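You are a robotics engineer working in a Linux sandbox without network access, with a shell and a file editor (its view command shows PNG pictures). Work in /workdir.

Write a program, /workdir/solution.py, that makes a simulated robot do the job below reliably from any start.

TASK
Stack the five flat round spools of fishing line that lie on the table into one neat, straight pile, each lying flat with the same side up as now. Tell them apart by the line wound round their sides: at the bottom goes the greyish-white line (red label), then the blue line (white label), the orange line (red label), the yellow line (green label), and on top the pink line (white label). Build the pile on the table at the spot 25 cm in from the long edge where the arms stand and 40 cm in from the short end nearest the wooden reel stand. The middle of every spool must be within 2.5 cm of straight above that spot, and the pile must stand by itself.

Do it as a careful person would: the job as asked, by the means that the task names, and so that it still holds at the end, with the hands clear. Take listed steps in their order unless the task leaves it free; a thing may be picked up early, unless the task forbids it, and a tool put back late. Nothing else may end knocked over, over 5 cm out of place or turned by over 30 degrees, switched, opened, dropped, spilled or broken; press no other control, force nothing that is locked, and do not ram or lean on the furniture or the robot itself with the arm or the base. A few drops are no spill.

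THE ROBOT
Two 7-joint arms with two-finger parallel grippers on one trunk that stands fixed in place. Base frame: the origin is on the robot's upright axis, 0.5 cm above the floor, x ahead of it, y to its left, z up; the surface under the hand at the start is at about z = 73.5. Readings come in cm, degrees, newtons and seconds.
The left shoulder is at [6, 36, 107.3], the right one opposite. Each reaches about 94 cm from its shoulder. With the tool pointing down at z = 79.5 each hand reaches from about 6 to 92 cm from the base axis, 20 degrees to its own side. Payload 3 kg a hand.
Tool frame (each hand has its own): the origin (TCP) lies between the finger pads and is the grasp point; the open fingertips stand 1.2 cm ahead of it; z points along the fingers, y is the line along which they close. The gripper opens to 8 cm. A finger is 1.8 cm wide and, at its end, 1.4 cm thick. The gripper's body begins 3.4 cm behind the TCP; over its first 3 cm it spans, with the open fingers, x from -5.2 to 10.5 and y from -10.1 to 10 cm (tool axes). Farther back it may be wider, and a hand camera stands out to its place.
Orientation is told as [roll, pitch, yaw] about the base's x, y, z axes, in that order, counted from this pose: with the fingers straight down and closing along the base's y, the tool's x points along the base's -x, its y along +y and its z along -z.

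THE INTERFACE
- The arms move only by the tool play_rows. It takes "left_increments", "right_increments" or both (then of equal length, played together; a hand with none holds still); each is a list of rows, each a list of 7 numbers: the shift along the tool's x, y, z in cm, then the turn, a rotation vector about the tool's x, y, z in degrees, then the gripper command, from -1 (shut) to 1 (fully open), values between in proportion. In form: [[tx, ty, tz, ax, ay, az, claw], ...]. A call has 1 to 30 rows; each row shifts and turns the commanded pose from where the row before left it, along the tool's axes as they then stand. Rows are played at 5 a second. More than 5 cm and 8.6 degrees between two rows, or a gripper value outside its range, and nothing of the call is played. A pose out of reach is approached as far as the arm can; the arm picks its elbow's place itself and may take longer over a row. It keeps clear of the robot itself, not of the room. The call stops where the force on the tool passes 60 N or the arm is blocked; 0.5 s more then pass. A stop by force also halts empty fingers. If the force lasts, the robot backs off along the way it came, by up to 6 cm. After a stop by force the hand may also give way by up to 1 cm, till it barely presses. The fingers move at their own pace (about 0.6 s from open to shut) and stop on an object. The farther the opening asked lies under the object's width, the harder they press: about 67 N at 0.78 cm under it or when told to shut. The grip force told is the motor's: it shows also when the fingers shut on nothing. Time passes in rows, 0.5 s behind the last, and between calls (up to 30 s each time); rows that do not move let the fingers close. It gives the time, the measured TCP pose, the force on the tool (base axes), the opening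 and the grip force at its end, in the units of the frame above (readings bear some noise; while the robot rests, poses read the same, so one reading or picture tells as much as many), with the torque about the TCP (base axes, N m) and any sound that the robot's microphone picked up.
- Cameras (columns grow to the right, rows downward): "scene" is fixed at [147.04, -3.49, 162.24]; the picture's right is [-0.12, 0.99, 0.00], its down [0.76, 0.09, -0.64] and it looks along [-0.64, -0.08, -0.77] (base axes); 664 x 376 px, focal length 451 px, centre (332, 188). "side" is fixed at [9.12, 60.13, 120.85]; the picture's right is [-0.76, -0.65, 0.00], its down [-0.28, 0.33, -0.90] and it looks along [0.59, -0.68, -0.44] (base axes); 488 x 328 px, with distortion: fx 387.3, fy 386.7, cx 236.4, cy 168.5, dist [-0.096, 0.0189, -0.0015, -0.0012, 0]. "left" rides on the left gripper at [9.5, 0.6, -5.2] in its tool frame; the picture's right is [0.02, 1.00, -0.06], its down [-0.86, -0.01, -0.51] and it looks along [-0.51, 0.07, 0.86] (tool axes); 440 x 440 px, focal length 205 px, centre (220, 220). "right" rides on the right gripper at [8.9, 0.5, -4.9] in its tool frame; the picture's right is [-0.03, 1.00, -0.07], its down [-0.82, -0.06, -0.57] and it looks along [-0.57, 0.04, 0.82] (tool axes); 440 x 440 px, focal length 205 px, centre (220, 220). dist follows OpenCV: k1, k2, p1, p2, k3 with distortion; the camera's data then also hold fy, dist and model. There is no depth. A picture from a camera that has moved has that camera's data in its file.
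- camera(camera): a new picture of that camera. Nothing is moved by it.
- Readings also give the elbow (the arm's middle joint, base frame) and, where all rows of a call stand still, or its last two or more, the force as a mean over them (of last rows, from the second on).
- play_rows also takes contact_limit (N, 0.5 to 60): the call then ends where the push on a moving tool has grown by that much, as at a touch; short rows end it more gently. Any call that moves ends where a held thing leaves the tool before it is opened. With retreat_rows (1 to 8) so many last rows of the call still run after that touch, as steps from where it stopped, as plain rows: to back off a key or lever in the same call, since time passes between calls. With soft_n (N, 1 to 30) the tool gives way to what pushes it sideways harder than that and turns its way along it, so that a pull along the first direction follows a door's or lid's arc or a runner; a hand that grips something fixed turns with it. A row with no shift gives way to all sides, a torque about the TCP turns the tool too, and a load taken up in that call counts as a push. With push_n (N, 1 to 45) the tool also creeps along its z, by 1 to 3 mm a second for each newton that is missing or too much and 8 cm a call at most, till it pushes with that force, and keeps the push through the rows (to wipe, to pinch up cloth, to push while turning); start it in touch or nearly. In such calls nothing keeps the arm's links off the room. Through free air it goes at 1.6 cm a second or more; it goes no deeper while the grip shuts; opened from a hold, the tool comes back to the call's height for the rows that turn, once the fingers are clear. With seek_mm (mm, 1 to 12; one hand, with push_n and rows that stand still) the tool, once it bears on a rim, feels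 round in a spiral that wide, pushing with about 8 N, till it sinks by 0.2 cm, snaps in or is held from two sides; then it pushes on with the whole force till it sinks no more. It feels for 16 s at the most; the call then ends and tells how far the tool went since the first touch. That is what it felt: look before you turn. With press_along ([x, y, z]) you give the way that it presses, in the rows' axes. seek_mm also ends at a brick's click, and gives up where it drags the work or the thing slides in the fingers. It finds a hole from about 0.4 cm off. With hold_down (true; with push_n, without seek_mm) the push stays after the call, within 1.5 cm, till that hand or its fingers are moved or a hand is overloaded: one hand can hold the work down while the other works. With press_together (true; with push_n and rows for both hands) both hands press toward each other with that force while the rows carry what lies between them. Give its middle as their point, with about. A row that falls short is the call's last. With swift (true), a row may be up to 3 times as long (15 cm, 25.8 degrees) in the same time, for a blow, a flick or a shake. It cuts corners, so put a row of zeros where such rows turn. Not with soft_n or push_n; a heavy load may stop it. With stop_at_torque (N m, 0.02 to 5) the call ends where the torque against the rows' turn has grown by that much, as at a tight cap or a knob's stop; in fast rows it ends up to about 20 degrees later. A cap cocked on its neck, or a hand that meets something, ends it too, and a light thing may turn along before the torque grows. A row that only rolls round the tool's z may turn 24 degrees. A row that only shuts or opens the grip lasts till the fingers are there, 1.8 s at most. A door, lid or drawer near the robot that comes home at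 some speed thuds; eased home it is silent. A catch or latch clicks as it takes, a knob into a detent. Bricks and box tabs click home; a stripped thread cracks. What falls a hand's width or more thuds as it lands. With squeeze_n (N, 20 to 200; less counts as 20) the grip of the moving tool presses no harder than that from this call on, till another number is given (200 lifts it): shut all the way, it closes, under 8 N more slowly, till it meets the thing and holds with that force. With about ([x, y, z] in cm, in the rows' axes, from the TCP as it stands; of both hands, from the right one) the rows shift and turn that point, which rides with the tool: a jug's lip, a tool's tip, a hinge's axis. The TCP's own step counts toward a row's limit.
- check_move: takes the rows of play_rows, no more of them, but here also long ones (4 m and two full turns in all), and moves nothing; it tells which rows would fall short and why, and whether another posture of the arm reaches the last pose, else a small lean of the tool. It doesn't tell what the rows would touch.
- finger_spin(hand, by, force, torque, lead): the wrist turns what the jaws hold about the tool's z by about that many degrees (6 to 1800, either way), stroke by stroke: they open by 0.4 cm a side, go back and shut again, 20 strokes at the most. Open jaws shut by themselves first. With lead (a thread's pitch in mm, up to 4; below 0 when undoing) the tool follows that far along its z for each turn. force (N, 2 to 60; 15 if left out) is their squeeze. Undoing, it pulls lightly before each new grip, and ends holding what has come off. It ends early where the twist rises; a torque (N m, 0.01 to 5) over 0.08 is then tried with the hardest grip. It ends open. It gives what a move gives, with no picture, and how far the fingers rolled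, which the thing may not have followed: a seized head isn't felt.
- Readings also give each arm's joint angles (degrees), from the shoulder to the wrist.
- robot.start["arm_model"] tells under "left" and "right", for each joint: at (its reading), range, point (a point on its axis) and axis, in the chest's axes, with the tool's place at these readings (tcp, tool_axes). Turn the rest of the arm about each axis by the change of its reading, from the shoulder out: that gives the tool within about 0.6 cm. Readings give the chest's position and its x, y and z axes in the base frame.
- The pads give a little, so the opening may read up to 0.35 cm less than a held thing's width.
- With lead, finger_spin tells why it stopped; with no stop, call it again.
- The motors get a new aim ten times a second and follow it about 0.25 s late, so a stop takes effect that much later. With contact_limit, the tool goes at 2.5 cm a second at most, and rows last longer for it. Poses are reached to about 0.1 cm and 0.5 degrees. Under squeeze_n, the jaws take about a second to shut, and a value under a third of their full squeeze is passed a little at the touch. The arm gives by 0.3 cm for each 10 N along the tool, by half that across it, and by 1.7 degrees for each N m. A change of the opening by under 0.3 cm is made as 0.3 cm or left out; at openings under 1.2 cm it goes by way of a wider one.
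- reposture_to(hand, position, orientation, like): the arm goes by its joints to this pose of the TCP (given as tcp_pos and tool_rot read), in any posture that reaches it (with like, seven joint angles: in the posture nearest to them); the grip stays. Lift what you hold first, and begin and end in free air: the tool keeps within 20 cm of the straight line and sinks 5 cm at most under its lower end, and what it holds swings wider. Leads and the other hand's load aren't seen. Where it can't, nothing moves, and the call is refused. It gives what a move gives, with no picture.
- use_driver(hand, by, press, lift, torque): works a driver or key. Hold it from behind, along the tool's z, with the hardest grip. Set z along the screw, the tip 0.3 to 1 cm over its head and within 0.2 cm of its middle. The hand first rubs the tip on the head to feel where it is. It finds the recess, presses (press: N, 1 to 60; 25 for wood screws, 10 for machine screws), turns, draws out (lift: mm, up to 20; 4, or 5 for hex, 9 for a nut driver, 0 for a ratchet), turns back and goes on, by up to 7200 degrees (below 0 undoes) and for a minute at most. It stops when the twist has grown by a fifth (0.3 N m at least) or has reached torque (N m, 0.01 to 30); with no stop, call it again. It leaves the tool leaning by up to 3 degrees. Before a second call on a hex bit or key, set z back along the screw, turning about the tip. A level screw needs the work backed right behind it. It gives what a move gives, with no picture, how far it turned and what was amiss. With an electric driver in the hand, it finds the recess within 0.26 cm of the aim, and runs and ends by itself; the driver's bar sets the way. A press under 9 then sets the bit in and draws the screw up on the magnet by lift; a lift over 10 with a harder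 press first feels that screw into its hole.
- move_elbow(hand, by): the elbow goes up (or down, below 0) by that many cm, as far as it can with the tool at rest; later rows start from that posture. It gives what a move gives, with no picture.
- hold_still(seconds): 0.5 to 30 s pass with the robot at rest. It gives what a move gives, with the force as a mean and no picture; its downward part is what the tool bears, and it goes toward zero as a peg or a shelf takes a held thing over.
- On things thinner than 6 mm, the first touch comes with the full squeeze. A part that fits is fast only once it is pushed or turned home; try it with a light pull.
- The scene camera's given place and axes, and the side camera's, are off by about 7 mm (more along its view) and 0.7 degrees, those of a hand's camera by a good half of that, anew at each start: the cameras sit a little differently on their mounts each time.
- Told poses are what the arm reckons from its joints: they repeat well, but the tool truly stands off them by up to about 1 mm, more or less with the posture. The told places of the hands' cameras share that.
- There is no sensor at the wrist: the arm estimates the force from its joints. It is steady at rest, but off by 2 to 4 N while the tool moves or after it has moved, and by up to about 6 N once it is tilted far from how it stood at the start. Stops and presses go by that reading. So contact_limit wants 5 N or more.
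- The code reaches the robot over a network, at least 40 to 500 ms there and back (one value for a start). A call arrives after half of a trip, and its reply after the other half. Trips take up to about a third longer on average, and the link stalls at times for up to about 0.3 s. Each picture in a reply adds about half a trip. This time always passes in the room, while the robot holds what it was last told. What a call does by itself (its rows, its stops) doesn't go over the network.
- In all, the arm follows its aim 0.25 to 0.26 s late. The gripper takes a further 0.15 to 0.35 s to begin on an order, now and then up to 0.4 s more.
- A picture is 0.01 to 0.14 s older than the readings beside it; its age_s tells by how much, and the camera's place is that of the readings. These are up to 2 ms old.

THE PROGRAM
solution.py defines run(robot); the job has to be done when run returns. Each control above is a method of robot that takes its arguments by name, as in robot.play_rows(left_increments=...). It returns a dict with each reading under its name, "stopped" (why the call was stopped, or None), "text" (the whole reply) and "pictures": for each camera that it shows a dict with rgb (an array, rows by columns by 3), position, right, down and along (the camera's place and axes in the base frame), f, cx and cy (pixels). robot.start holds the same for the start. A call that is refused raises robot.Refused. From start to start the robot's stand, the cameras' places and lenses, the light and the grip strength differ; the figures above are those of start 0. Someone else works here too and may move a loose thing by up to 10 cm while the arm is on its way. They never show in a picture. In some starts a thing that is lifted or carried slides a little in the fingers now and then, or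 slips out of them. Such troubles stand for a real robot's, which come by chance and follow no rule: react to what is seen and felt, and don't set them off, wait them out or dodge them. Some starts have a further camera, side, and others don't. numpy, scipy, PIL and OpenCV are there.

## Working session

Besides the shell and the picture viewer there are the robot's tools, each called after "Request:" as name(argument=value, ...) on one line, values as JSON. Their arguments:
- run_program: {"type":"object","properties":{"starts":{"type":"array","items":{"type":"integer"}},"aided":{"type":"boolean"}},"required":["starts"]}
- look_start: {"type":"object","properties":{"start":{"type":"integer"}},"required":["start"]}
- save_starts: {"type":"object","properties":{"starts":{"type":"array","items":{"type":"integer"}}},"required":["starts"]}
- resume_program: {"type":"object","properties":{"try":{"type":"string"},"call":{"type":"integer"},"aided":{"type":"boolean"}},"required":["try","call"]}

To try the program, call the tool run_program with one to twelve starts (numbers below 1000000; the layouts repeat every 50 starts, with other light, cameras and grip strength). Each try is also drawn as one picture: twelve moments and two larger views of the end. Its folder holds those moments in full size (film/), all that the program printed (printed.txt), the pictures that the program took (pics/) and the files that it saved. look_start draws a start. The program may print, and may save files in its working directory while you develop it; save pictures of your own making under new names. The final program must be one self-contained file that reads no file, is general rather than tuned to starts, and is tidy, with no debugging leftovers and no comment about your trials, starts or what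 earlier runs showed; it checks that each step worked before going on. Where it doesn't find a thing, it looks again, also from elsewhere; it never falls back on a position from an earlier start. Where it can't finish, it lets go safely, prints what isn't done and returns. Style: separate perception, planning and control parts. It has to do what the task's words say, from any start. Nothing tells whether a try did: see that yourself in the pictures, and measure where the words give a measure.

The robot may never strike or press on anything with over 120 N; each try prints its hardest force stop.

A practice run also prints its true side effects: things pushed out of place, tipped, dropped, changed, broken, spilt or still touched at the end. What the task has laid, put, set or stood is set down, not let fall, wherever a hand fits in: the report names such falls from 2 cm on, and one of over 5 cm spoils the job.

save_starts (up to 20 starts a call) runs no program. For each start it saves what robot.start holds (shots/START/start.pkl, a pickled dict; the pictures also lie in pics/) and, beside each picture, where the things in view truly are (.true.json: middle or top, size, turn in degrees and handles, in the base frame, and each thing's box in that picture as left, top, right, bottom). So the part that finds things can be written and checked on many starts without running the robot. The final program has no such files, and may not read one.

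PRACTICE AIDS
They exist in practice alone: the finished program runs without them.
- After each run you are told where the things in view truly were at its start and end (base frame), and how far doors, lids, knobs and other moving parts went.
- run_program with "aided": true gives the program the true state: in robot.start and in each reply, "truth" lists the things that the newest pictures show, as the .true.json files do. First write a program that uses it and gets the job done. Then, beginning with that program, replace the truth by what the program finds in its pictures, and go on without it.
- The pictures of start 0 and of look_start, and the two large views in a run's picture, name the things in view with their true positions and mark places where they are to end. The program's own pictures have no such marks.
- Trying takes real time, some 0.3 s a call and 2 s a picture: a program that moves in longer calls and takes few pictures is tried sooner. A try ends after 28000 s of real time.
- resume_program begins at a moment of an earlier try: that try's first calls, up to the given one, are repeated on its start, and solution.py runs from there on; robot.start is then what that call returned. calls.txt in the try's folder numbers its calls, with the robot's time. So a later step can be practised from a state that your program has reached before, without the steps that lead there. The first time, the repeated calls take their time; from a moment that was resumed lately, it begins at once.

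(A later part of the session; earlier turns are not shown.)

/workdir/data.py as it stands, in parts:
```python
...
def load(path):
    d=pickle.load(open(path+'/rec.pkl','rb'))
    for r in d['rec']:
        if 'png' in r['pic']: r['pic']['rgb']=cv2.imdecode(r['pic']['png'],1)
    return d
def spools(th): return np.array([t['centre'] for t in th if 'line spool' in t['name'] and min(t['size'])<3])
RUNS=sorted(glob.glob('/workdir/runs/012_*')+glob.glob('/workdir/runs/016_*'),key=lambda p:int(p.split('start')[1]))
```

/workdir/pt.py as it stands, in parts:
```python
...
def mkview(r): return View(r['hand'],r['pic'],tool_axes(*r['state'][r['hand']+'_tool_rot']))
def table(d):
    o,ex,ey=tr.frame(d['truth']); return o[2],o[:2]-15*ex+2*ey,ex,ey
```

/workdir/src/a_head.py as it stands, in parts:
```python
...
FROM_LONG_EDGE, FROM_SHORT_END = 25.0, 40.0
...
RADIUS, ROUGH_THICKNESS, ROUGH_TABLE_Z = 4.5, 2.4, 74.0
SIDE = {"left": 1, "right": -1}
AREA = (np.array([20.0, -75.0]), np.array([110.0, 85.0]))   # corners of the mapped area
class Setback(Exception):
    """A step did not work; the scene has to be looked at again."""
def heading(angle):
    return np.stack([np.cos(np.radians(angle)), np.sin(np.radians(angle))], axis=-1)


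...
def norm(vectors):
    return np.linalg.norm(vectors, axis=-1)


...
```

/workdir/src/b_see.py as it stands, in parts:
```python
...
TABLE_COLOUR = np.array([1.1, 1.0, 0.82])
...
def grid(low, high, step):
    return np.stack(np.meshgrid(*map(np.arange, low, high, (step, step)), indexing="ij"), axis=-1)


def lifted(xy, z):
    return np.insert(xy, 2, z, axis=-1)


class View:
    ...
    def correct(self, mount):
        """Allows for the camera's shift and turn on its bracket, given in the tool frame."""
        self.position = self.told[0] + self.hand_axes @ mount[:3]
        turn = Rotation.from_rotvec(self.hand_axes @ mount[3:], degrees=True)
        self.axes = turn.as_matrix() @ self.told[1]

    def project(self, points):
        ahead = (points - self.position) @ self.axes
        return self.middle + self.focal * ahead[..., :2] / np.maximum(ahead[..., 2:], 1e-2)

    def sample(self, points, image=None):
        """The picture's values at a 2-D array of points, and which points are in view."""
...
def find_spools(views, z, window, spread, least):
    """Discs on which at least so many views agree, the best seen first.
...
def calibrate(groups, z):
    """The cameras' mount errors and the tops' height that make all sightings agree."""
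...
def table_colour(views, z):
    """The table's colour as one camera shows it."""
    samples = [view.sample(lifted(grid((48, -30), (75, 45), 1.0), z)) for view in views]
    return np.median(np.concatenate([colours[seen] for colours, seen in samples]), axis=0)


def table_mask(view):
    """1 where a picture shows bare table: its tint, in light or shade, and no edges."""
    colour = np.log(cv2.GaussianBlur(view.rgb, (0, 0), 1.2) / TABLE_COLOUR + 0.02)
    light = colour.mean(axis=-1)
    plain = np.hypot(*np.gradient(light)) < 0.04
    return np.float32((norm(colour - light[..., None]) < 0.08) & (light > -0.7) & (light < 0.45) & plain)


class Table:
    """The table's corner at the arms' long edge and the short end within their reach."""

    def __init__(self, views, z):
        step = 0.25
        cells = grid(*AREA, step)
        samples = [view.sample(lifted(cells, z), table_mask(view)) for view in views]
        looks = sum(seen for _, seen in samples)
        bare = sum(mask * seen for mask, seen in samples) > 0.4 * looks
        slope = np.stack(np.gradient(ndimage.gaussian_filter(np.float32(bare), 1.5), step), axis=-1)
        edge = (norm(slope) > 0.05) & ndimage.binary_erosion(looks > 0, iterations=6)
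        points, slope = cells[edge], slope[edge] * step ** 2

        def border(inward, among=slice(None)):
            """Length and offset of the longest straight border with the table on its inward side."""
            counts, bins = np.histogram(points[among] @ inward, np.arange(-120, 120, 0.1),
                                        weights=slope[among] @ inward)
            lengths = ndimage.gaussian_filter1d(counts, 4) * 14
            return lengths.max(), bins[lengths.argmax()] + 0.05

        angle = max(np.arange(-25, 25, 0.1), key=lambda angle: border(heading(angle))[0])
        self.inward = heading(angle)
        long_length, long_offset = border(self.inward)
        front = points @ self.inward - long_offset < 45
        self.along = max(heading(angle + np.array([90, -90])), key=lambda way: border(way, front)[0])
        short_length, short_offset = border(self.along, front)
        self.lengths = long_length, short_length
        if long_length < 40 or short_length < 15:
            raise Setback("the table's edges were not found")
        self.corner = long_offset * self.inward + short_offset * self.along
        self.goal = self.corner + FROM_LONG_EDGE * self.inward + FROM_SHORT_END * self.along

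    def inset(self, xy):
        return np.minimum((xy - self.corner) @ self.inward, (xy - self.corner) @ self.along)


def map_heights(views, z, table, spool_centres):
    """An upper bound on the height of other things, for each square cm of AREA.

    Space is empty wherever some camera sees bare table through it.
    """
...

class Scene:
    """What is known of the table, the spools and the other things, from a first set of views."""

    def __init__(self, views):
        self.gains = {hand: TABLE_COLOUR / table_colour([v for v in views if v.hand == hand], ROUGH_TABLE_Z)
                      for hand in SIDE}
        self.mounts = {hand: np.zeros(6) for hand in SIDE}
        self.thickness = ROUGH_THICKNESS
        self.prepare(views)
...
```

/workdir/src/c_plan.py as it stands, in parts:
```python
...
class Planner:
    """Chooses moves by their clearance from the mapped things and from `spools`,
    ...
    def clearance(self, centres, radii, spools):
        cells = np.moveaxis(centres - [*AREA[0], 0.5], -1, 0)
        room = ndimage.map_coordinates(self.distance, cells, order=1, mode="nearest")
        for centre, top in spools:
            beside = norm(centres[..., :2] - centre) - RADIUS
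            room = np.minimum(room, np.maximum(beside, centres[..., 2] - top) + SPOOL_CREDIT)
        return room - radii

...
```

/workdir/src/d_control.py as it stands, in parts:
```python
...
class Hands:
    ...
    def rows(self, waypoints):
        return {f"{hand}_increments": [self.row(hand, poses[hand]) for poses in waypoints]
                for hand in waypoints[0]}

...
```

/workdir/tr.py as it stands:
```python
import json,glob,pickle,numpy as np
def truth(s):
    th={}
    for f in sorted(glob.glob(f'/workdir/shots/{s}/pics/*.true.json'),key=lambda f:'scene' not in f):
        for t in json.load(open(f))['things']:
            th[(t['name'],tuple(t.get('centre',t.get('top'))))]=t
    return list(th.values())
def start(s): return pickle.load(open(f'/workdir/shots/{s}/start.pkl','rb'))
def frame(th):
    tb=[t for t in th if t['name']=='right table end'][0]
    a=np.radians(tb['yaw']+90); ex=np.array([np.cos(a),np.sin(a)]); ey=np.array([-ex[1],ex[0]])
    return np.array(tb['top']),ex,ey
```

```bash
cd /workdir && cat data.py pt.py t_scene.py simplan.py; ls runs
```

```text
import pickle,glob,numpy as np,cv2,tr
def load(path):
    d=pickle.load(open(path+'/rec.pkl','rb'))
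    for r in d['rec']:
        if 'png' in r['pic']: r['pic']['rgb']=cv2.imdecode(r['pic']['png'],1)
    return d
def spools(th): return np.array([t['centre'] for t in th if 'line spool' in t['name'] and min(t['size'])<3])
RUNS=sorted(glob.glob('/workdir/runs/012_*')+glob.glob('/workdir/runs/016_*'),key=lambda p:int(p.split('start')[1]))
from data import *
exec(''.join(open(f'/workdir/src/{f}.py').read() for f in ('a_head','b_see','c_plan','d_control')))
np.set_printoptions(precision=2,suppress=True,linewidth=200)
from PIL import Image
def mkview(r): return View(r['hand'],r['pic'],tool_axes(*r['state'][r['hand']+'_tool_rot']))
def table(d):
    o,ex,ey=tr.frame(d['truth']); return o[2],o[:2]-15*ex+2*ey,ex,ey
from pt import *
import time,sys
runs=[p for a in sys.argv[1:] for p in sorted(glob.glob('/workdir/runs/'+a))] or RUNS
tiles=[]
for p in runs:
    d=load(p); s=int(p.split('start')[1]); t0=time.time()
    if not d['truth']: d['truth']=tr.truth(s%50)
    zt,goal,ex,ey=table(d); V=[mkview(r) for r in d['rec'][:12]]
    try: sc=Scene(V)
    except Setback as e: print(p,e); continue
    sp=spools(d['truth'])
    print(s,'z %.2f'%(sc.table_z-zt),'goal',np.array([ex,ey])@(sc.table.goal-goal),'ang %.1f'%(bearing(sc.table.inward)-bearing(ex)),np.round(getattr(sc.table,'lengths',0)),'spools',norm(sc.centres-sp[:,:2]) if len(sp)==5 else '', '%.0fs'%(time.time()-t0))
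    im=cv2.applyColorMap(np.uint8(np.clip(sc.heights/26*255,0,255)),cv2.COLORMAP_TURBO)[...,::-1].copy(); im[sc.heights==0]=255; im[sc.table.inset(grid(*AREA,1.))<0]=200
    im=cv2.resize(im,None,fx=3,fy=3,interpolation=cv2.INTER_NEAREST); px=lambda c:tuple(int(v) for v in ((np.array(c[:2])-AREA[0]+.5)*3)[::-1])
    for c in sc.centres: cv2.circle(im,px(c),13,(0,0,0),1)
    cv2.circle(im,px(goal),3,(0,160,0),-1)
    for t in d['truth']+[t for r in d['rec'][:12] for t in r['truth'] or []]:
        if 'bottle' in t['name'] or 'oil can' in t['name']: cv2.circle(im,px(t['centre']),10,(255,0,255),1); cv2.putText(im,t['name'][-6],px(np.array(t['centre'])+[0,5,0]),0,0.4,(255,0,255))
    cv2.putText(im,str(s),(5,20),0,0.6,(0,0,0)); tiles.append(im)
while len(tiles)%3: tiles.append(tiles[0]*0)
Image.fromarray(np.vstack([np.hstack(tiles[i:i+3]) for i in range(0,len(tiles),3)])).save('/tmp/a.png')
import sys,time,numpy as np
src=''.join(open(f'/workdir/src/{f}.py').read() for f in ('a_head','b_shim','c_plan','d_control'))
exec(src)
import tr
np.set_printoptions(precision=1,suppress=True)
for s in map(int,sys.argv[1:]):
    th=tr.truth(s); TRUTH.update(all=th,start=th,now=th)
    sc=Scene([]); 
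    o,ex,ey=tr.frame(th)
    nom=np.array([(-20,18),(-20,31),(-8,22),(-24.5,-16),(-10.5,-16)])
    loc=lambda c:np.stack([(c-o[:2])@ex,(c-o[:2])@ey],-1)
    r,k=linear_sum_assignment(norm(nom[:,None]-loc(sc.centres)[None])); sc.centres=sc.centres[k]
    if len(k)<5: print(s,'missing'); continue
    pl=Planner(sc.table,sc.heights); out=[]; t0=time.time()
    for it in range(14):
        i=sc.stacked()
        if i==5: break
        m=pl.transfer(sc.centres[i],0,2.4,i*2.4,sc.others(i),[])
        if m is None: out.append(f'{i}:NONE'); break
        if isinstance(m,Carry): out.append(f'{i}:C({m.pick_axis},{m.place_axis},+{m.height-i*2.4:.0f})'); sc.centres[i]=sc.table.goal; sc.levels[i]=i
        else: out.append(f'{i}:S({m.hand[0]}{m.yaw}/{m.lean},{loc(m.to)-loc(sc.centres[i])})'); sc.centres[i]=m.to
    print(s,*out,'%.0fs'%(time.time()-t0))
    if m is None:
        c=sc.centres[i]; sp=sc.others(i)
        print('   at',c,loc(c),'goal',sc.table.goal,'shifts',len(pl.slide_shifts(c,sp)),[(t['name'],loc(np.array(t['centre'][:2]))) for t in th if 'bottle' in t['name'] or 'oil can' in t['name']])
        for hand,side in SIDE.items():
            print('   ',hand,np.array([pl.hand_room({hand:np.array([*c,3.6,yaw,0])},sp)[0] for yaw in -side*np.arange(-80,181,20)]))
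        print('    pick ',np.array([pl.hand_room(clasp(c,2,a,1.2),sp)[0] for a in range(-70,71,10)]))
        print('    place',np.array([pl.hand_room(clasp(sc.table.goal,2+2.4*i,a,1.2),sp)[0] for a in range(-70,71,10)]))
004_start0
005_start0
006_start1
006_start2
006_start3
006_start4
007_start0
007_start1
007_start11
007_start16
007_start2
007_start21
007_start31
007_start45
007_start5
007_start6
007_start7
007_start8
008_start6
008_start8
009_start8
010_start1
010_start12
010_start13
010_start14
010_start5
010_start7
011_start21
011_start6
011_start8
012_start0
012_start3
013_start0
014_start0
015_start0
016_start12
016_start13
016_start16
016_start21
016_start24
016_start27
016_start39
016_start46
016_start8
016_start9
017_start21
018_start8
019_start0
```

```bash
cd /workdir && cat tr.py && cat > t_mask.py <<'EOF'
from pt import *
import sys
p=glob.glob('/workdir/runs/'+sys.argv[1])[0]
d=load(p); V=[mkview(r) for r in d['rec'][:12]]
g={h:TABLE_COLOUR/table_colour([v for v in V if v.hand==h],74) for h in SIDE}
tiles=[]
for v in V:
    v.rgb=np.float32(v.raw*g[v.hand]); m=table_mask(v)
    im=np.uint8(np.clip(v.rgb*170,0,255)); e=(cv2.morphologyEx(m,cv2.MORPH_GRADIENT,np.ones((2,2)))>0)
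    im[e]=(255,0,255); tiles.append(im)
Image.fromarray(np.vstack([np.hstack(tiles[i:i+4]) for i in range(0,12,4)])).save('/tmp/a.png')
EOF
python3 t_mask.py 016_start9
```

```text
import json,glob,pickle,numpy as np
def truth(s):
    th={}
    for f in sorted(glob.glob(f'/workdir/shots/{s}/pics/*.true.json'),key=lambda f:'scene' not in f):
        for t in json.load(open(f))['things']:
            th[(t['name'],tuple(t.get('centre',t.get('top'))))]=t
    return list(th.values())
def start(s): return pickle.load(open(f'/workdir/shots/{s}/start.pkl','rb'))
def frame(th):
    tb=[t for t in th if t['name']=='right table end'][0]
    a=np.radians(tb['yaw']+90); ex=np.array([np.cos(a),np.sin(a)]); ey=np.array([-ex[1],ex[0]])
    return np.array(tb['top']),ex,ey
```

View /tmp/a.png

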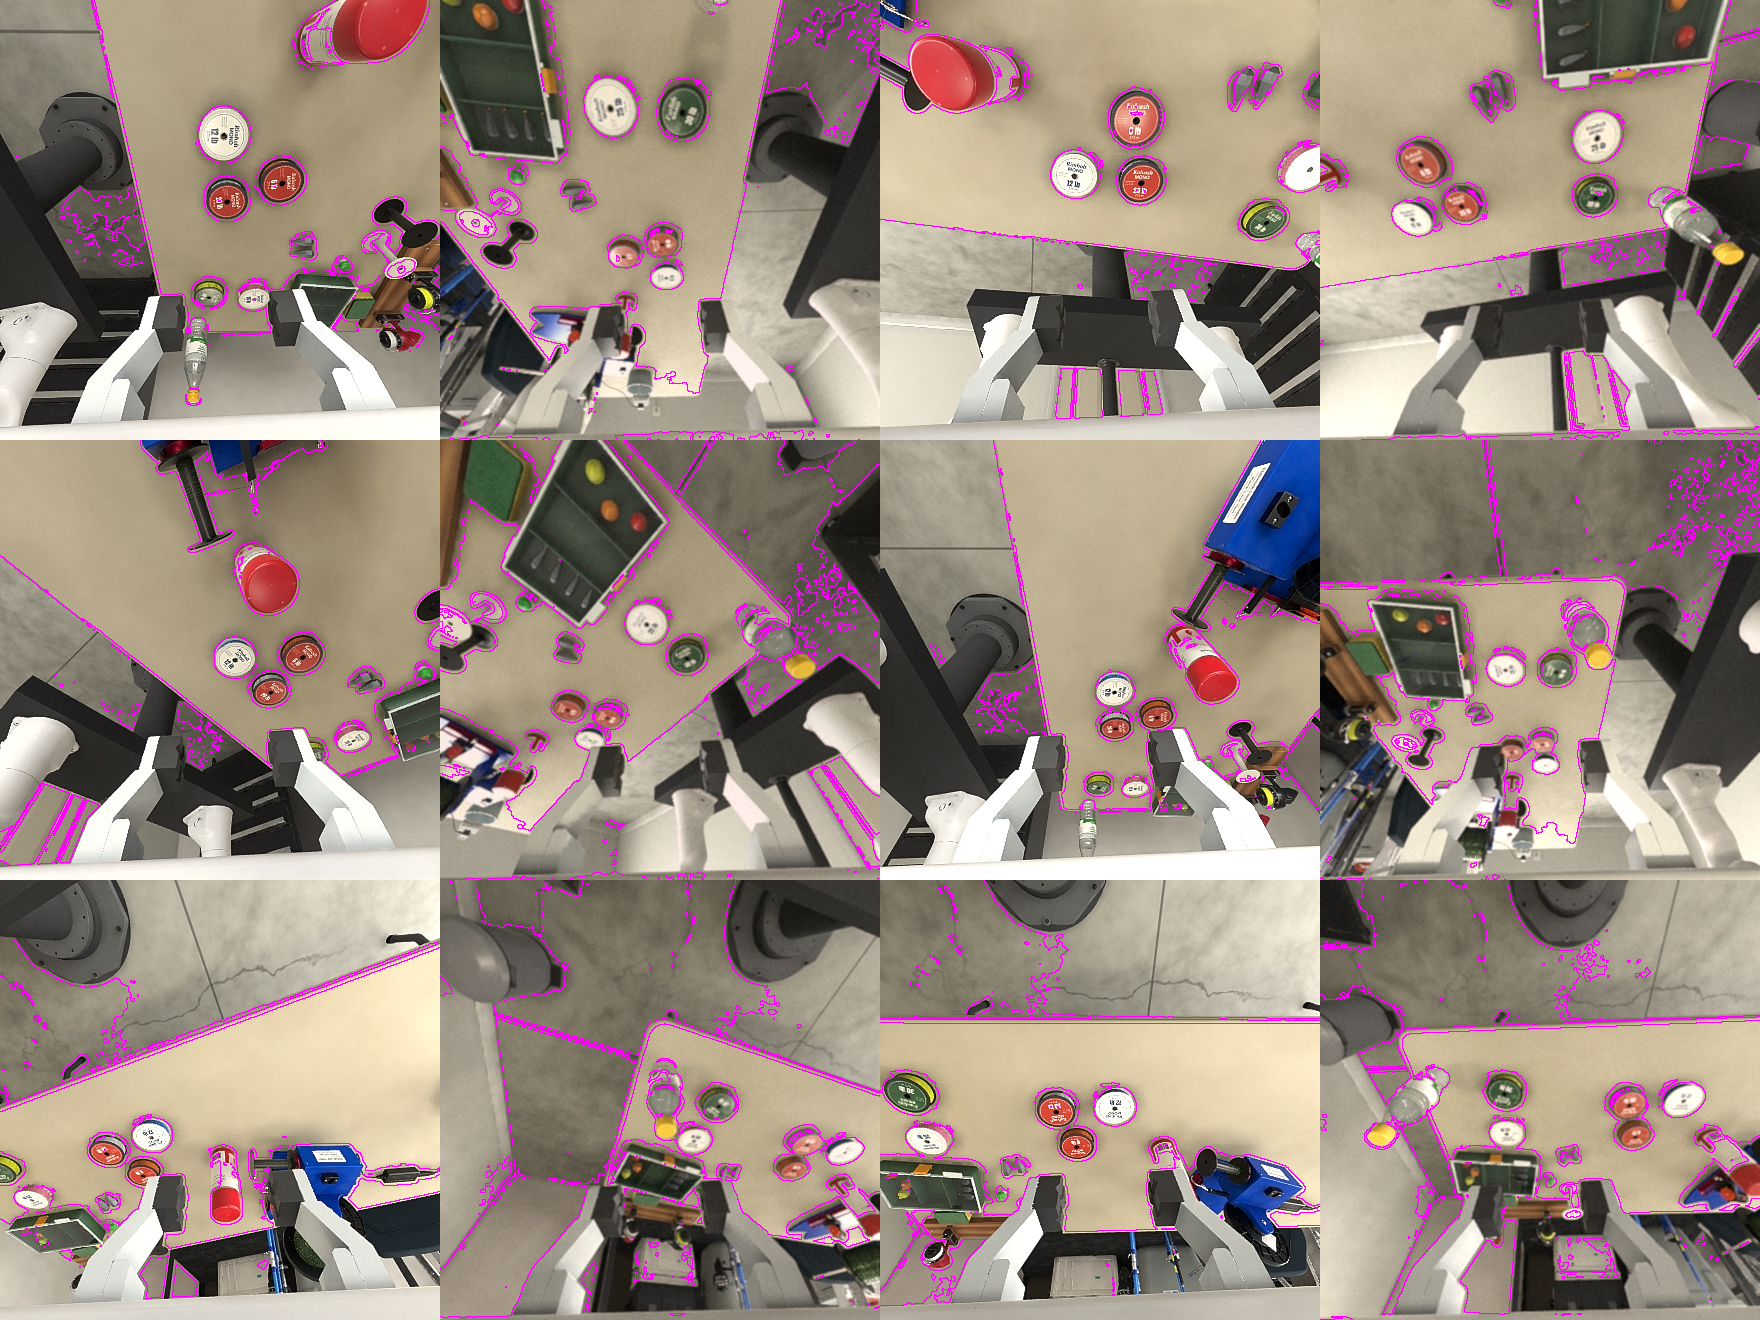

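```bash
cd /workdir && cat > prep.py <<'EOF'
from pt import *
import sys,os
out={}
for p in RUNS:
    d=load(p); V=[mkview(r) for r in d['rec'][:12]]
    g={h:TABLE_COLOUR/table_colour([v for v in V if v.hand==h],74) for h in SIDE}
    for v in V: v.rgb=np.float32(v.raw*g[v.hand])
    groups=find_spools(V,76.4,AREA,2.5,3)[:5]
    m,top=calibrate(groups,76.4)
    out[p]=(g,m,top)
pickle.dump(out,open('/tmp/prep.pkl','wb'))
EOF
python3 prep.py; cat > t_mos.py <<'EOF'
from pt import *
import warnings; warnings.simplefilter('ignore')
P=pickle.load(open('/tmp/prep.pkl','rb')); tiles=[]
for p in RUNS:
    d=load(p); V=[mkview(r) for r in d['rec'][:12]]; g,m,top=P[p]
    for v in V: v.rgb=np.float32(v.raw*g[v.hand]); v.correct(m[v.hand])
    cells=grid(*AREA,0.4); S=[v.sample(lifted(cells,top-2.4)) for v in V]
    A=np.array([np.where(s[...,None],c,np.nan) for c,s in S])
    y=np.nanmedian(np.minimum(A[...,0]-A[...,2],1.55*(A[...,1]-A[...,2])),axis=0)
    im=cv2.applyColorMap(np.uint8(np.clip(np.nan_to_num(y)/0.4*255,0,255)),cv2.COLORMAP_TURBO)[...,::-1].copy()
    cv2.putText(im,p.split('start')[1],(5,20),0,0.6,(255,255,255)); tiles.append(im)
Image.fromarray(np.vstack([np.hstack(tiles[i:i+3]) for i in range(0,12,3)])).save('/tmp/a.png')
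EOF
python3 t_mos.py
```

```text
(no output)
```

View /tmp/a.png

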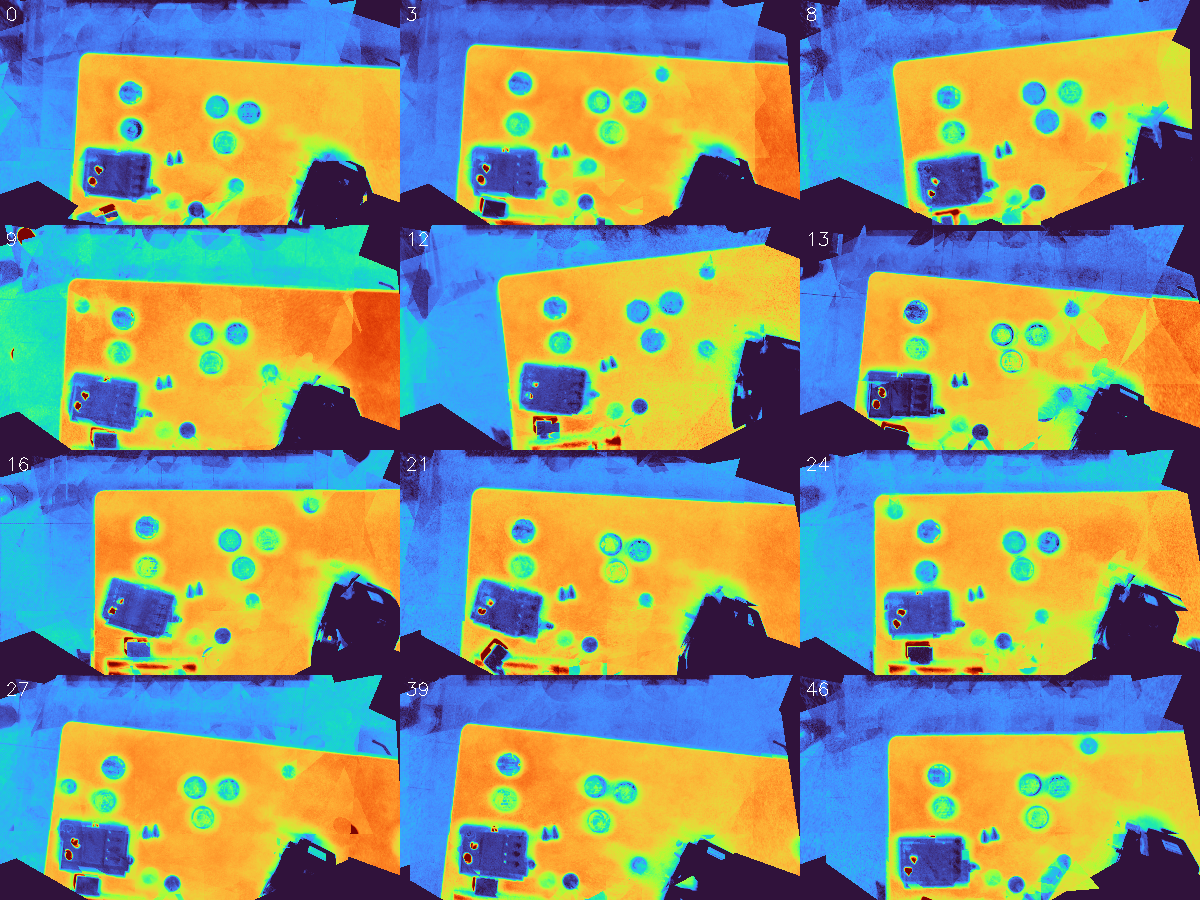

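```bash
cd /workdir && python3 - <<'EOF'
s=open('src/b_see.py').read()
a=s.index('class Table:'); b=s.index('class Scene:')
new='''class Table:
    """The table's corner at the arms' long edge and the short end within their reach."""

    def __init__(self, views, z):
        step = 0.25
        cells = grid(*AREA, step)
        colours, seen = map(np.array, zip(*[view.sample(lifted(cells, z)) for view in views]))
        tints = ((colours[..., :2] - colours[..., 2:]) / (TABLE_COLOUR[:2] - TABLE_COLOUR[2])).min(axis=-1)
        tint = np.ma.median(np.ma.array(tints.clip(0, 1.2), mask=~seen), axis=0).filled(0)
        slope = np.stack(np.gradient(ndimage.gaussian_filter(tint, 1.5), step), axis=-1)
        slope /= ndimage.maximum_filter(norm(slope), 9)[..., None] + 0.1
        known = ndimage.binary_erosion(seen.any(axis=0), iterations=6)
        points, slope = cells[known], slope[known] * step ** 2

        def border(inward, among):
            """Length and offset of the longest straight border with the table on its inward side."""
            counts, bins = np.histogram(points[among] @ inward, 2400, (-120, 120),
                                        weights=slope[among] @ inward)
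            lengths = ndimage.gaussian_filter1d(counts, 3) * 14
            return lengths.max(), bins[lengths.argmax()] + 0.05

        steep = norm(slope) > 0.25 * step ** 2
        angle = max(np.arange(-25, 25, 0.1), key=lambda angle: border(heading(angle), steep)[0])
        self.inward = heading(angle)
        long_length, long_offset = border(self.inward, steep)
        front = steep & (np.abs(points @ self.inward - long_offset - 18) < 18)
        self.along = max(heading(angle + np.array([90, -90])), key=lambda way: border(way, front)[0])
        short_length, short_offset = border(self.along, front)
        self.lengths = long_length, short_length, border(-self.along, front)[0]
        if long_length < 40 or short_length < 15:
            raise Setback("the table's edges were not found")
        self.corner = long_offset * self.inward + short_offset * self.along
        self.goal = self.corner + FROM_LONG_EDGE * self.inward + FROM_SHORT_END * self.along

    def inset(self, xy):
        return np.minimum((xy - self.corner) @ self.inward, (xy - self.corner) @ self.along)


def map_heights(views, z, table, spool_centres):
    """The height of other things, for each square cm of AREA.

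    Space is empty wherever a camera sees bare table through it. What is left counts
    if it stands on the table, or if it hides bare table from several viewpoints.
    """
    cells = grid(*AREA, 1.0)
    levels = np.arange(0.5, 26)
    masks = [table_mask(view) for view in views]
    empty = np.zeros((len(levels), *cells.shape[:2]), bool)
    hiding = np.zeros(empty.shape, int)
    for i, level in enumerate(levels):
        open_table = ndimage.binary_erosion(empty[0] & (table.inset(cells) > 0))
        for view, mask in zip(views, masks):
            bare, seen = view.sample(lifted(cells, z + level), mask)
            behind = cells + (cells - view.position[:2]) * level / (view.position[2] - z - level)
            seen &= table.inset(behind) > 0
            empty[i] |= seen & (bare > 0.9)
            hiding[i] += seen & (bare < 0.1) & ndimage.map_coordinates(
                open_table, np.moveaxis(behind - AREA[0], -1, 0), order=0)
    support = np.cumsum(np.where(empty, -3, 1), axis=0)
    standing = np.where(support.max(axis=0) > 0, support.argmax(axis=0) + 1, 0)
    standing[table.inset(cells) < 1.5] = 0
    hanging = ((~empty & (hiding >= 3)) * (levels[:, None, None] + 0.5)).max(axis=0)
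    heights = np.maximum(standing, hanging)
    heights[norm(cells[:, :, None] - spool_centres).min(axis=-1) < RADIUS + 1.5] = 0
    return heights


'''
open('src/b_see.py','w').write(s[:a]+new+s[b:])
EOF
python3 t_scene.py
```

```text
0 z -0.31 goal [0.15 0.52] ang 0.0 [125.  34.   9.] spools [0.1  0.1  0.1  0.   0.14] 4s
3 z -0.58 goal [0.12 0.6 ] ang 0.3 [126.  35.  10.] spools [0.   0.14 0.1  0.14 0.1 ] 4s
8 z -0.47 goal [0.21 0.76] ang -0.3 [112.  33.  11.] spools [0.14 0.1  0.1  0.14 0.1 ] 4s
9 z -0.18 goal [0.16 0.59] ang 0.4 [121.  32.   8.] spools [0.14 0.14 0.14 0.14 0.  ] 4s
12 z 0.24 goal [0.15 0.59] ang -0.1 [102.  33.  10.] spools [0.1  0.1  0.   0.   0.14] 4s
13 z -0.18 goal [0.32 0.64] ang -0.4 [125.  34.   8.] spools [0.1 0.1 0.  0.  0. ] 4s
16 z -0.56 goal [0.34 0.66] ang 0.2 [116.  34.  10.] spools [0.   0.14 0.2  0.1  0.1 ] 4s
21 z -0.21 goal [0.36 0.61] ang -0.2 [124.  34.  11.] spools [0.   0.14 0.1  0.2  0.1 ] 4s
24 z -0.31 goal [0.37 0.77] ang -0.2 [115.  33.   9.] spools [0.14 0.14 0.22 0.14 0.1 ] 4s
27 z 0.51 goal [0.22 0.79] ang 0.2 [129.  32.   6.] spools [0.22 0.14 0.2  0.1  0.1 ] 4s
39 z 0.38 goal [0.31 0.88] ang 0.5 [127.  34.   9.] spools [0.   0.14 0.1  0.14 0.3 ] 4s
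46 z 0.24 goal [0.15 0.27] ang 0.6 [112.  34.   9.] spools [0.   0.14 0.14 0.14 0.1 ] 4s
```

View /tmp/a.png

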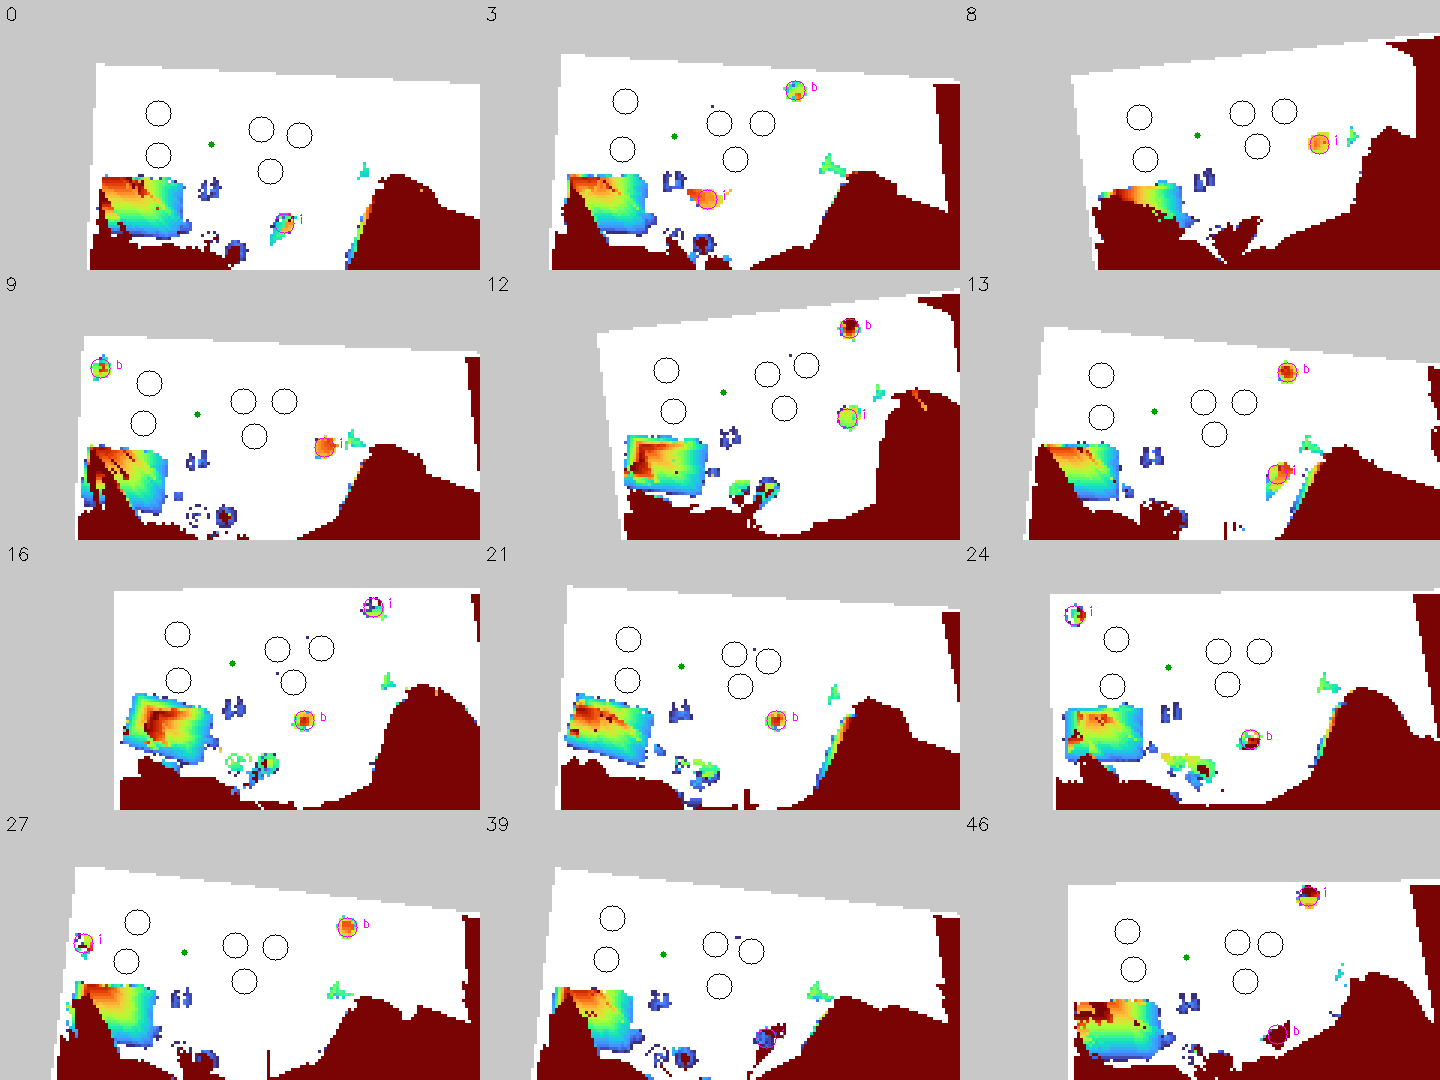

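```bash
cd /workdir && cat > t_mask2.py <<'EOF'
from pt import *
import sys
P=pickle.load(open('/tmp/prep.pkl','rb')); rows=[]
for arg in sys.argv[1:]:
    s,name=arg.split(':'); p=[r for r in RUNS if r.endswith('start'+s)][0]
    d=load(p); V=[mkview(r) for r in d['rec'][:12]]; g,m,top=P[p]
    t=[t for t in d['truth']+[t for r in d['rec'][:12] for t in r['truth'] or []] if name in t['name']][0]
    tiles=[]
    for v in V:
        v.rgb=np.float32(v.raw*g[v.hand]); v.correct(m[v.hand]); k=table_mask(v)
        im=np.uint8(np.clip(v.rgb*170,0,255)); im[k>0]=im[k>0]*[0.6,1,1]
        u,w=v.project(np.array(t['centre'])).astype(int)
        if not(0<u<440 and 0<w<330): continue
        im=np.pad(im,((100,100),(100,100),(0,0)))[w+10:w+190,u+10:u+190]; tiles.append(im)
    tiles=(tiles+[tiles[0]*0]*9)[:9]; rows.append(np.hstack(tiles))
Image.fromarray(np.vstack(rows)).save('/tmp/a.png')
EOF
python3 t_mask2.py 16:oil 24:oil 27:oil 0:oil 3:bottle 24:bottle
```

```text
(no output)
```

View /tmp/a.png

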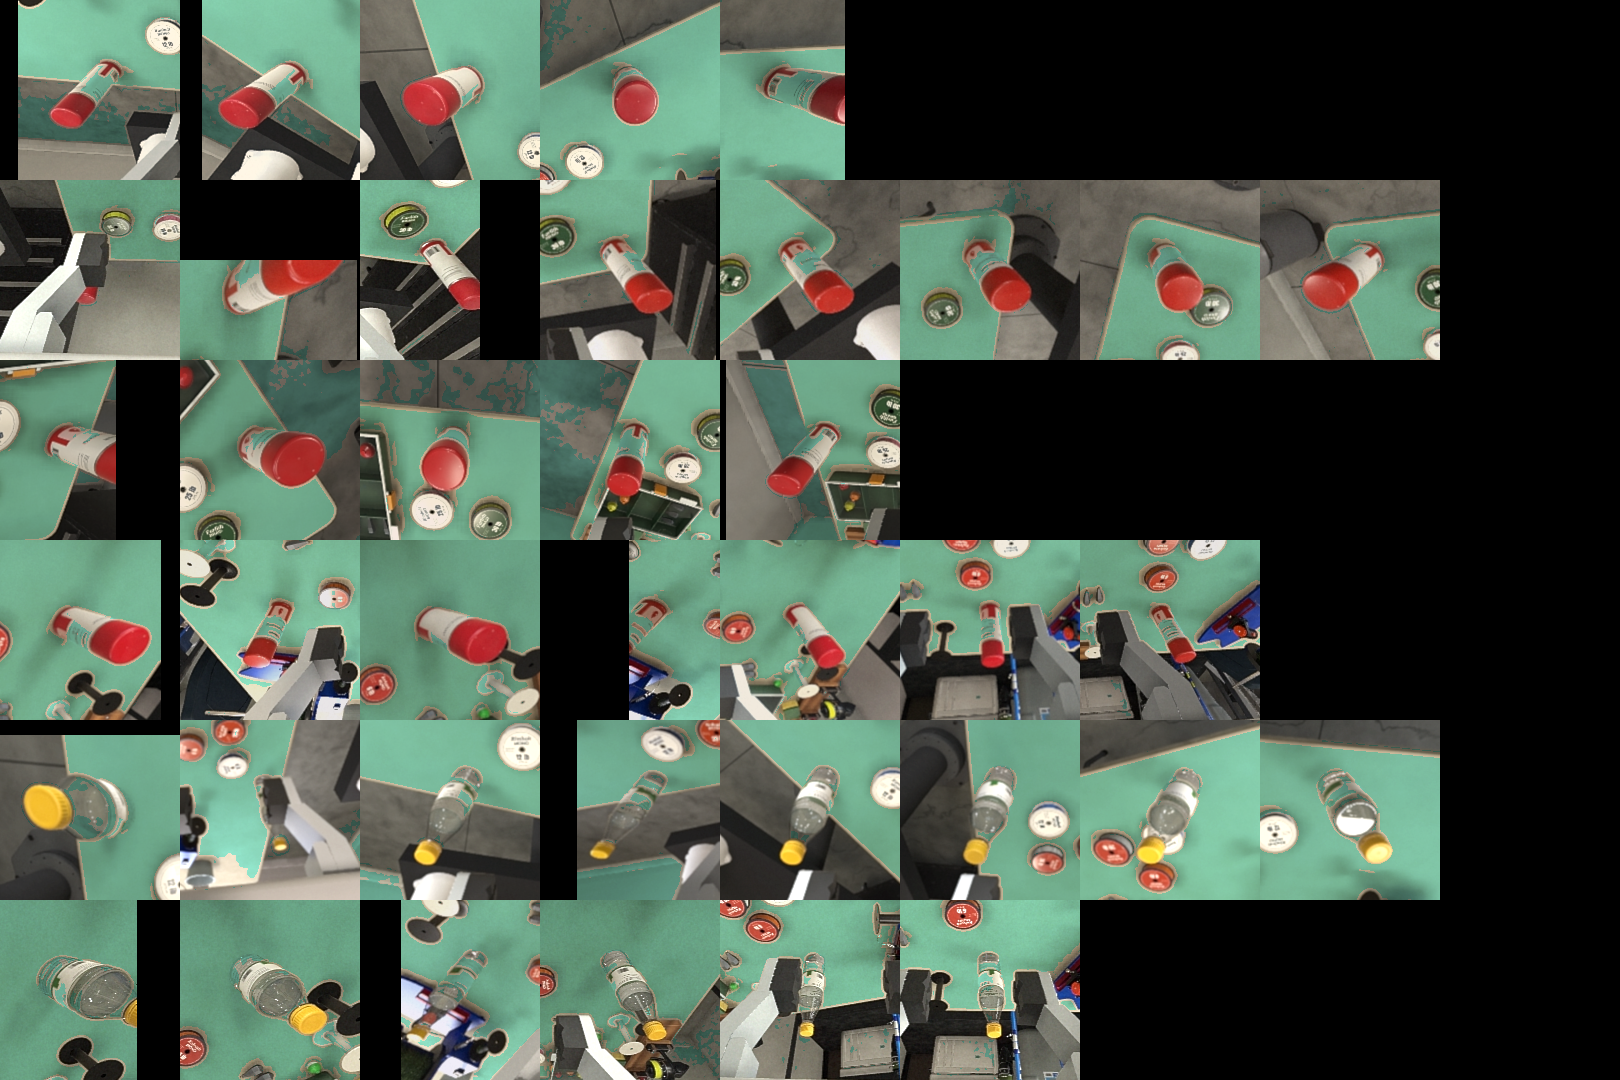

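```bash
cd /workdir && cat > t_cover.py <<'EOF'
from pt import *
import pt,sys
from multiprocessing import Pool
P=pickle.load(open('/tmp/prep.pkl','rb'))
def things(d):
    th={}
    for t in d['truth']+[t for r in d['rec'][:12] for t in r['truth'] or []]:
        if 'bottle' in t['name'] or 'oil can' in t['name']: th[t['name']]=t
    return th.values()
def cover(pl,t,zt):
    r=t['size'][0]/2; h=t['size'][2]; c=np.array(t['centre'][:2])
    prof=[(r,z) for z in np.arange(1,h*(0.62 if 'bottle' in t['name'] else 1))]+[(1.5 if 'bottle' in t['name'] else r,h)]
    pts=np.array([lifted(c+rr*heading(np.arange(0,360,30)),z) for rr,z in prof])
    return pl.clearance(pts,0,[]).max()
def mk(tol,op,grad,comp):
    def table_mask(view):
        colour = np.log(cv2.GaussianBlur(view.rgb, (0, 0), 1.2) / TABLE_COLOUR + 0.02)
        light = colour.mean(axis=-1)
        plain = np.hypot(*np.gradient(light)) < grad
        m=np.uint8((norm(colour - light[..., None]) < tol) & (light > -0.7) & (light < 0.45) & plain)
        m=cv2.morphologyEx(m,cv2.MORPH_OPEN,cv2.getStructuringElement(cv2.MORPH_ELLIPSE,(op,op)))
        lab,_=ndimage.label(m); m=m*(np.bincount(lab.ravel())[lab]>comp)
        return np.float32(m)
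    return table_mask
VAR=[(.08,1,.04,0),(.08,7,.04,0),(.08,7,.025,600),(.065,7,.025,600),(.065,9,.02,600)]
def one(p):
    d=load(p); V=[mkview(r) for r in d['rec'][:12]]; g,m,top=P[p]
    for v in V: v.rgb=np.float32(v.raw*g[v.hand]); v.correct(m[v.hand])
    tb=Table(V,top-2.4); sp=spools(d['truth'])[:,:2]; out=p.split('start')[1].rjust(3)
    for var in VAR:
        pt.table_mask=mk(*var); H=map_heights(V,top-2.4,tb,sp); pl=Planner(tb,H)
        g_=grid(*AREA,1.); zone=(tb.inset(g_)>0)&((g_-tb.corner)@tb.inward<33)&((g_-tb.corner)@tb.along<80)
        for t in things(d): zone&=norm(g_-t['centre'][:2])>5
        out+=' | '+' '.join('%s%4.1f'%(t['name'][-6],cover(pl,t,0)) for t in things(d) if tb.inset(np.array(t['centre'][:2]))>0 and t['centre'][0]<105 and t['centre'][1]<75).ljust(11)+' g%3d'%(H[zone]>0).sum()
    return out
print('\n'.join(Pool(4).map(one,list(P))))
EOF
nproc; python3 t_cover.py
```

```text
2
  0 | i 3.2       g  0 | i 2.9       g  0 | i 0.3       g 20 | i 0.3       g 20 | i 0.2       g 42
  3 | b 2.8 i-0.2 g  1 | b 1.4 i-0.2 g  2 | b 0.1 i-0.2 g 20 | b 0.1 i-0.2 g 20 | b 0.1 i-0.2 g 44
  8 | i 0.8       g  0 | i 0.9       g  0 | i 0.9       g 15 | i 0.9       g 15 | i 0.2       g 41
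  9 | b 1.8 i 0.2 g  0 | b 0.9 i 0.2 g  0 | b 0.2 i 0.2 g 12 | b 0.2 i 0.2 g 12 | b 0.1 i 0.2 g 45
 12 | b 0.9 i 3.6 g  1 | b 0.2 i 3.6 g  1 | b 0.2 i 1.2 g 24 | b 0.2 i 0.6 g 24 | b 0.0 i 0.6 g 65
 13 | b 0.6 i 1.4 g  0 | b 0.6 i 1.4 g  0 | b 0.1 i 0.7 g 16 | b 0.1 i 0.3 g 16 | b 0.1 i 0.3 g 49
 16 | i 3.2 b 0.8 g  2 | i 2.0 b 0.3 g  2 | i 0.0 b 0.1 g 23 | i 0.0 b 0.1 g 23 | i 0.0 b 0.1 g 41
 21 | b 1.1       g  1 | b 1.0       g  1 | b 0.3       g 22 | b 0.3       g 22 | b 0.3       g 47
 24 | i 3.9 b 1.0 g  0 | i 3.8 b 1.5 g  0 | i-0.3 b 0.3 g 12 | i-0.3 b 0.3 g 12 | i-0.3 b 0.3 g 55
 27 | b 1.5 i 2.3 g  0 | b 1.5 i 1.9 g  0 | b 0.1 i 0.1 g 10 | b 0.1 i 0.1 g 10 | b 0.1 i-0.0 g 45
 39 | i 2.2       g  2 | i 1.3       g  3 | i 0.3       g 29 | i 0.3       g 29 | i-0.3       g 52
 46 | i 1.5 b 0.9 g  1 | i 1.5 b 0.3 g  1 | i 0.6 b-0.1 g 20 | i 0.1 b-0.1 g 20 | i 0.1 b-0.1 g 45
```

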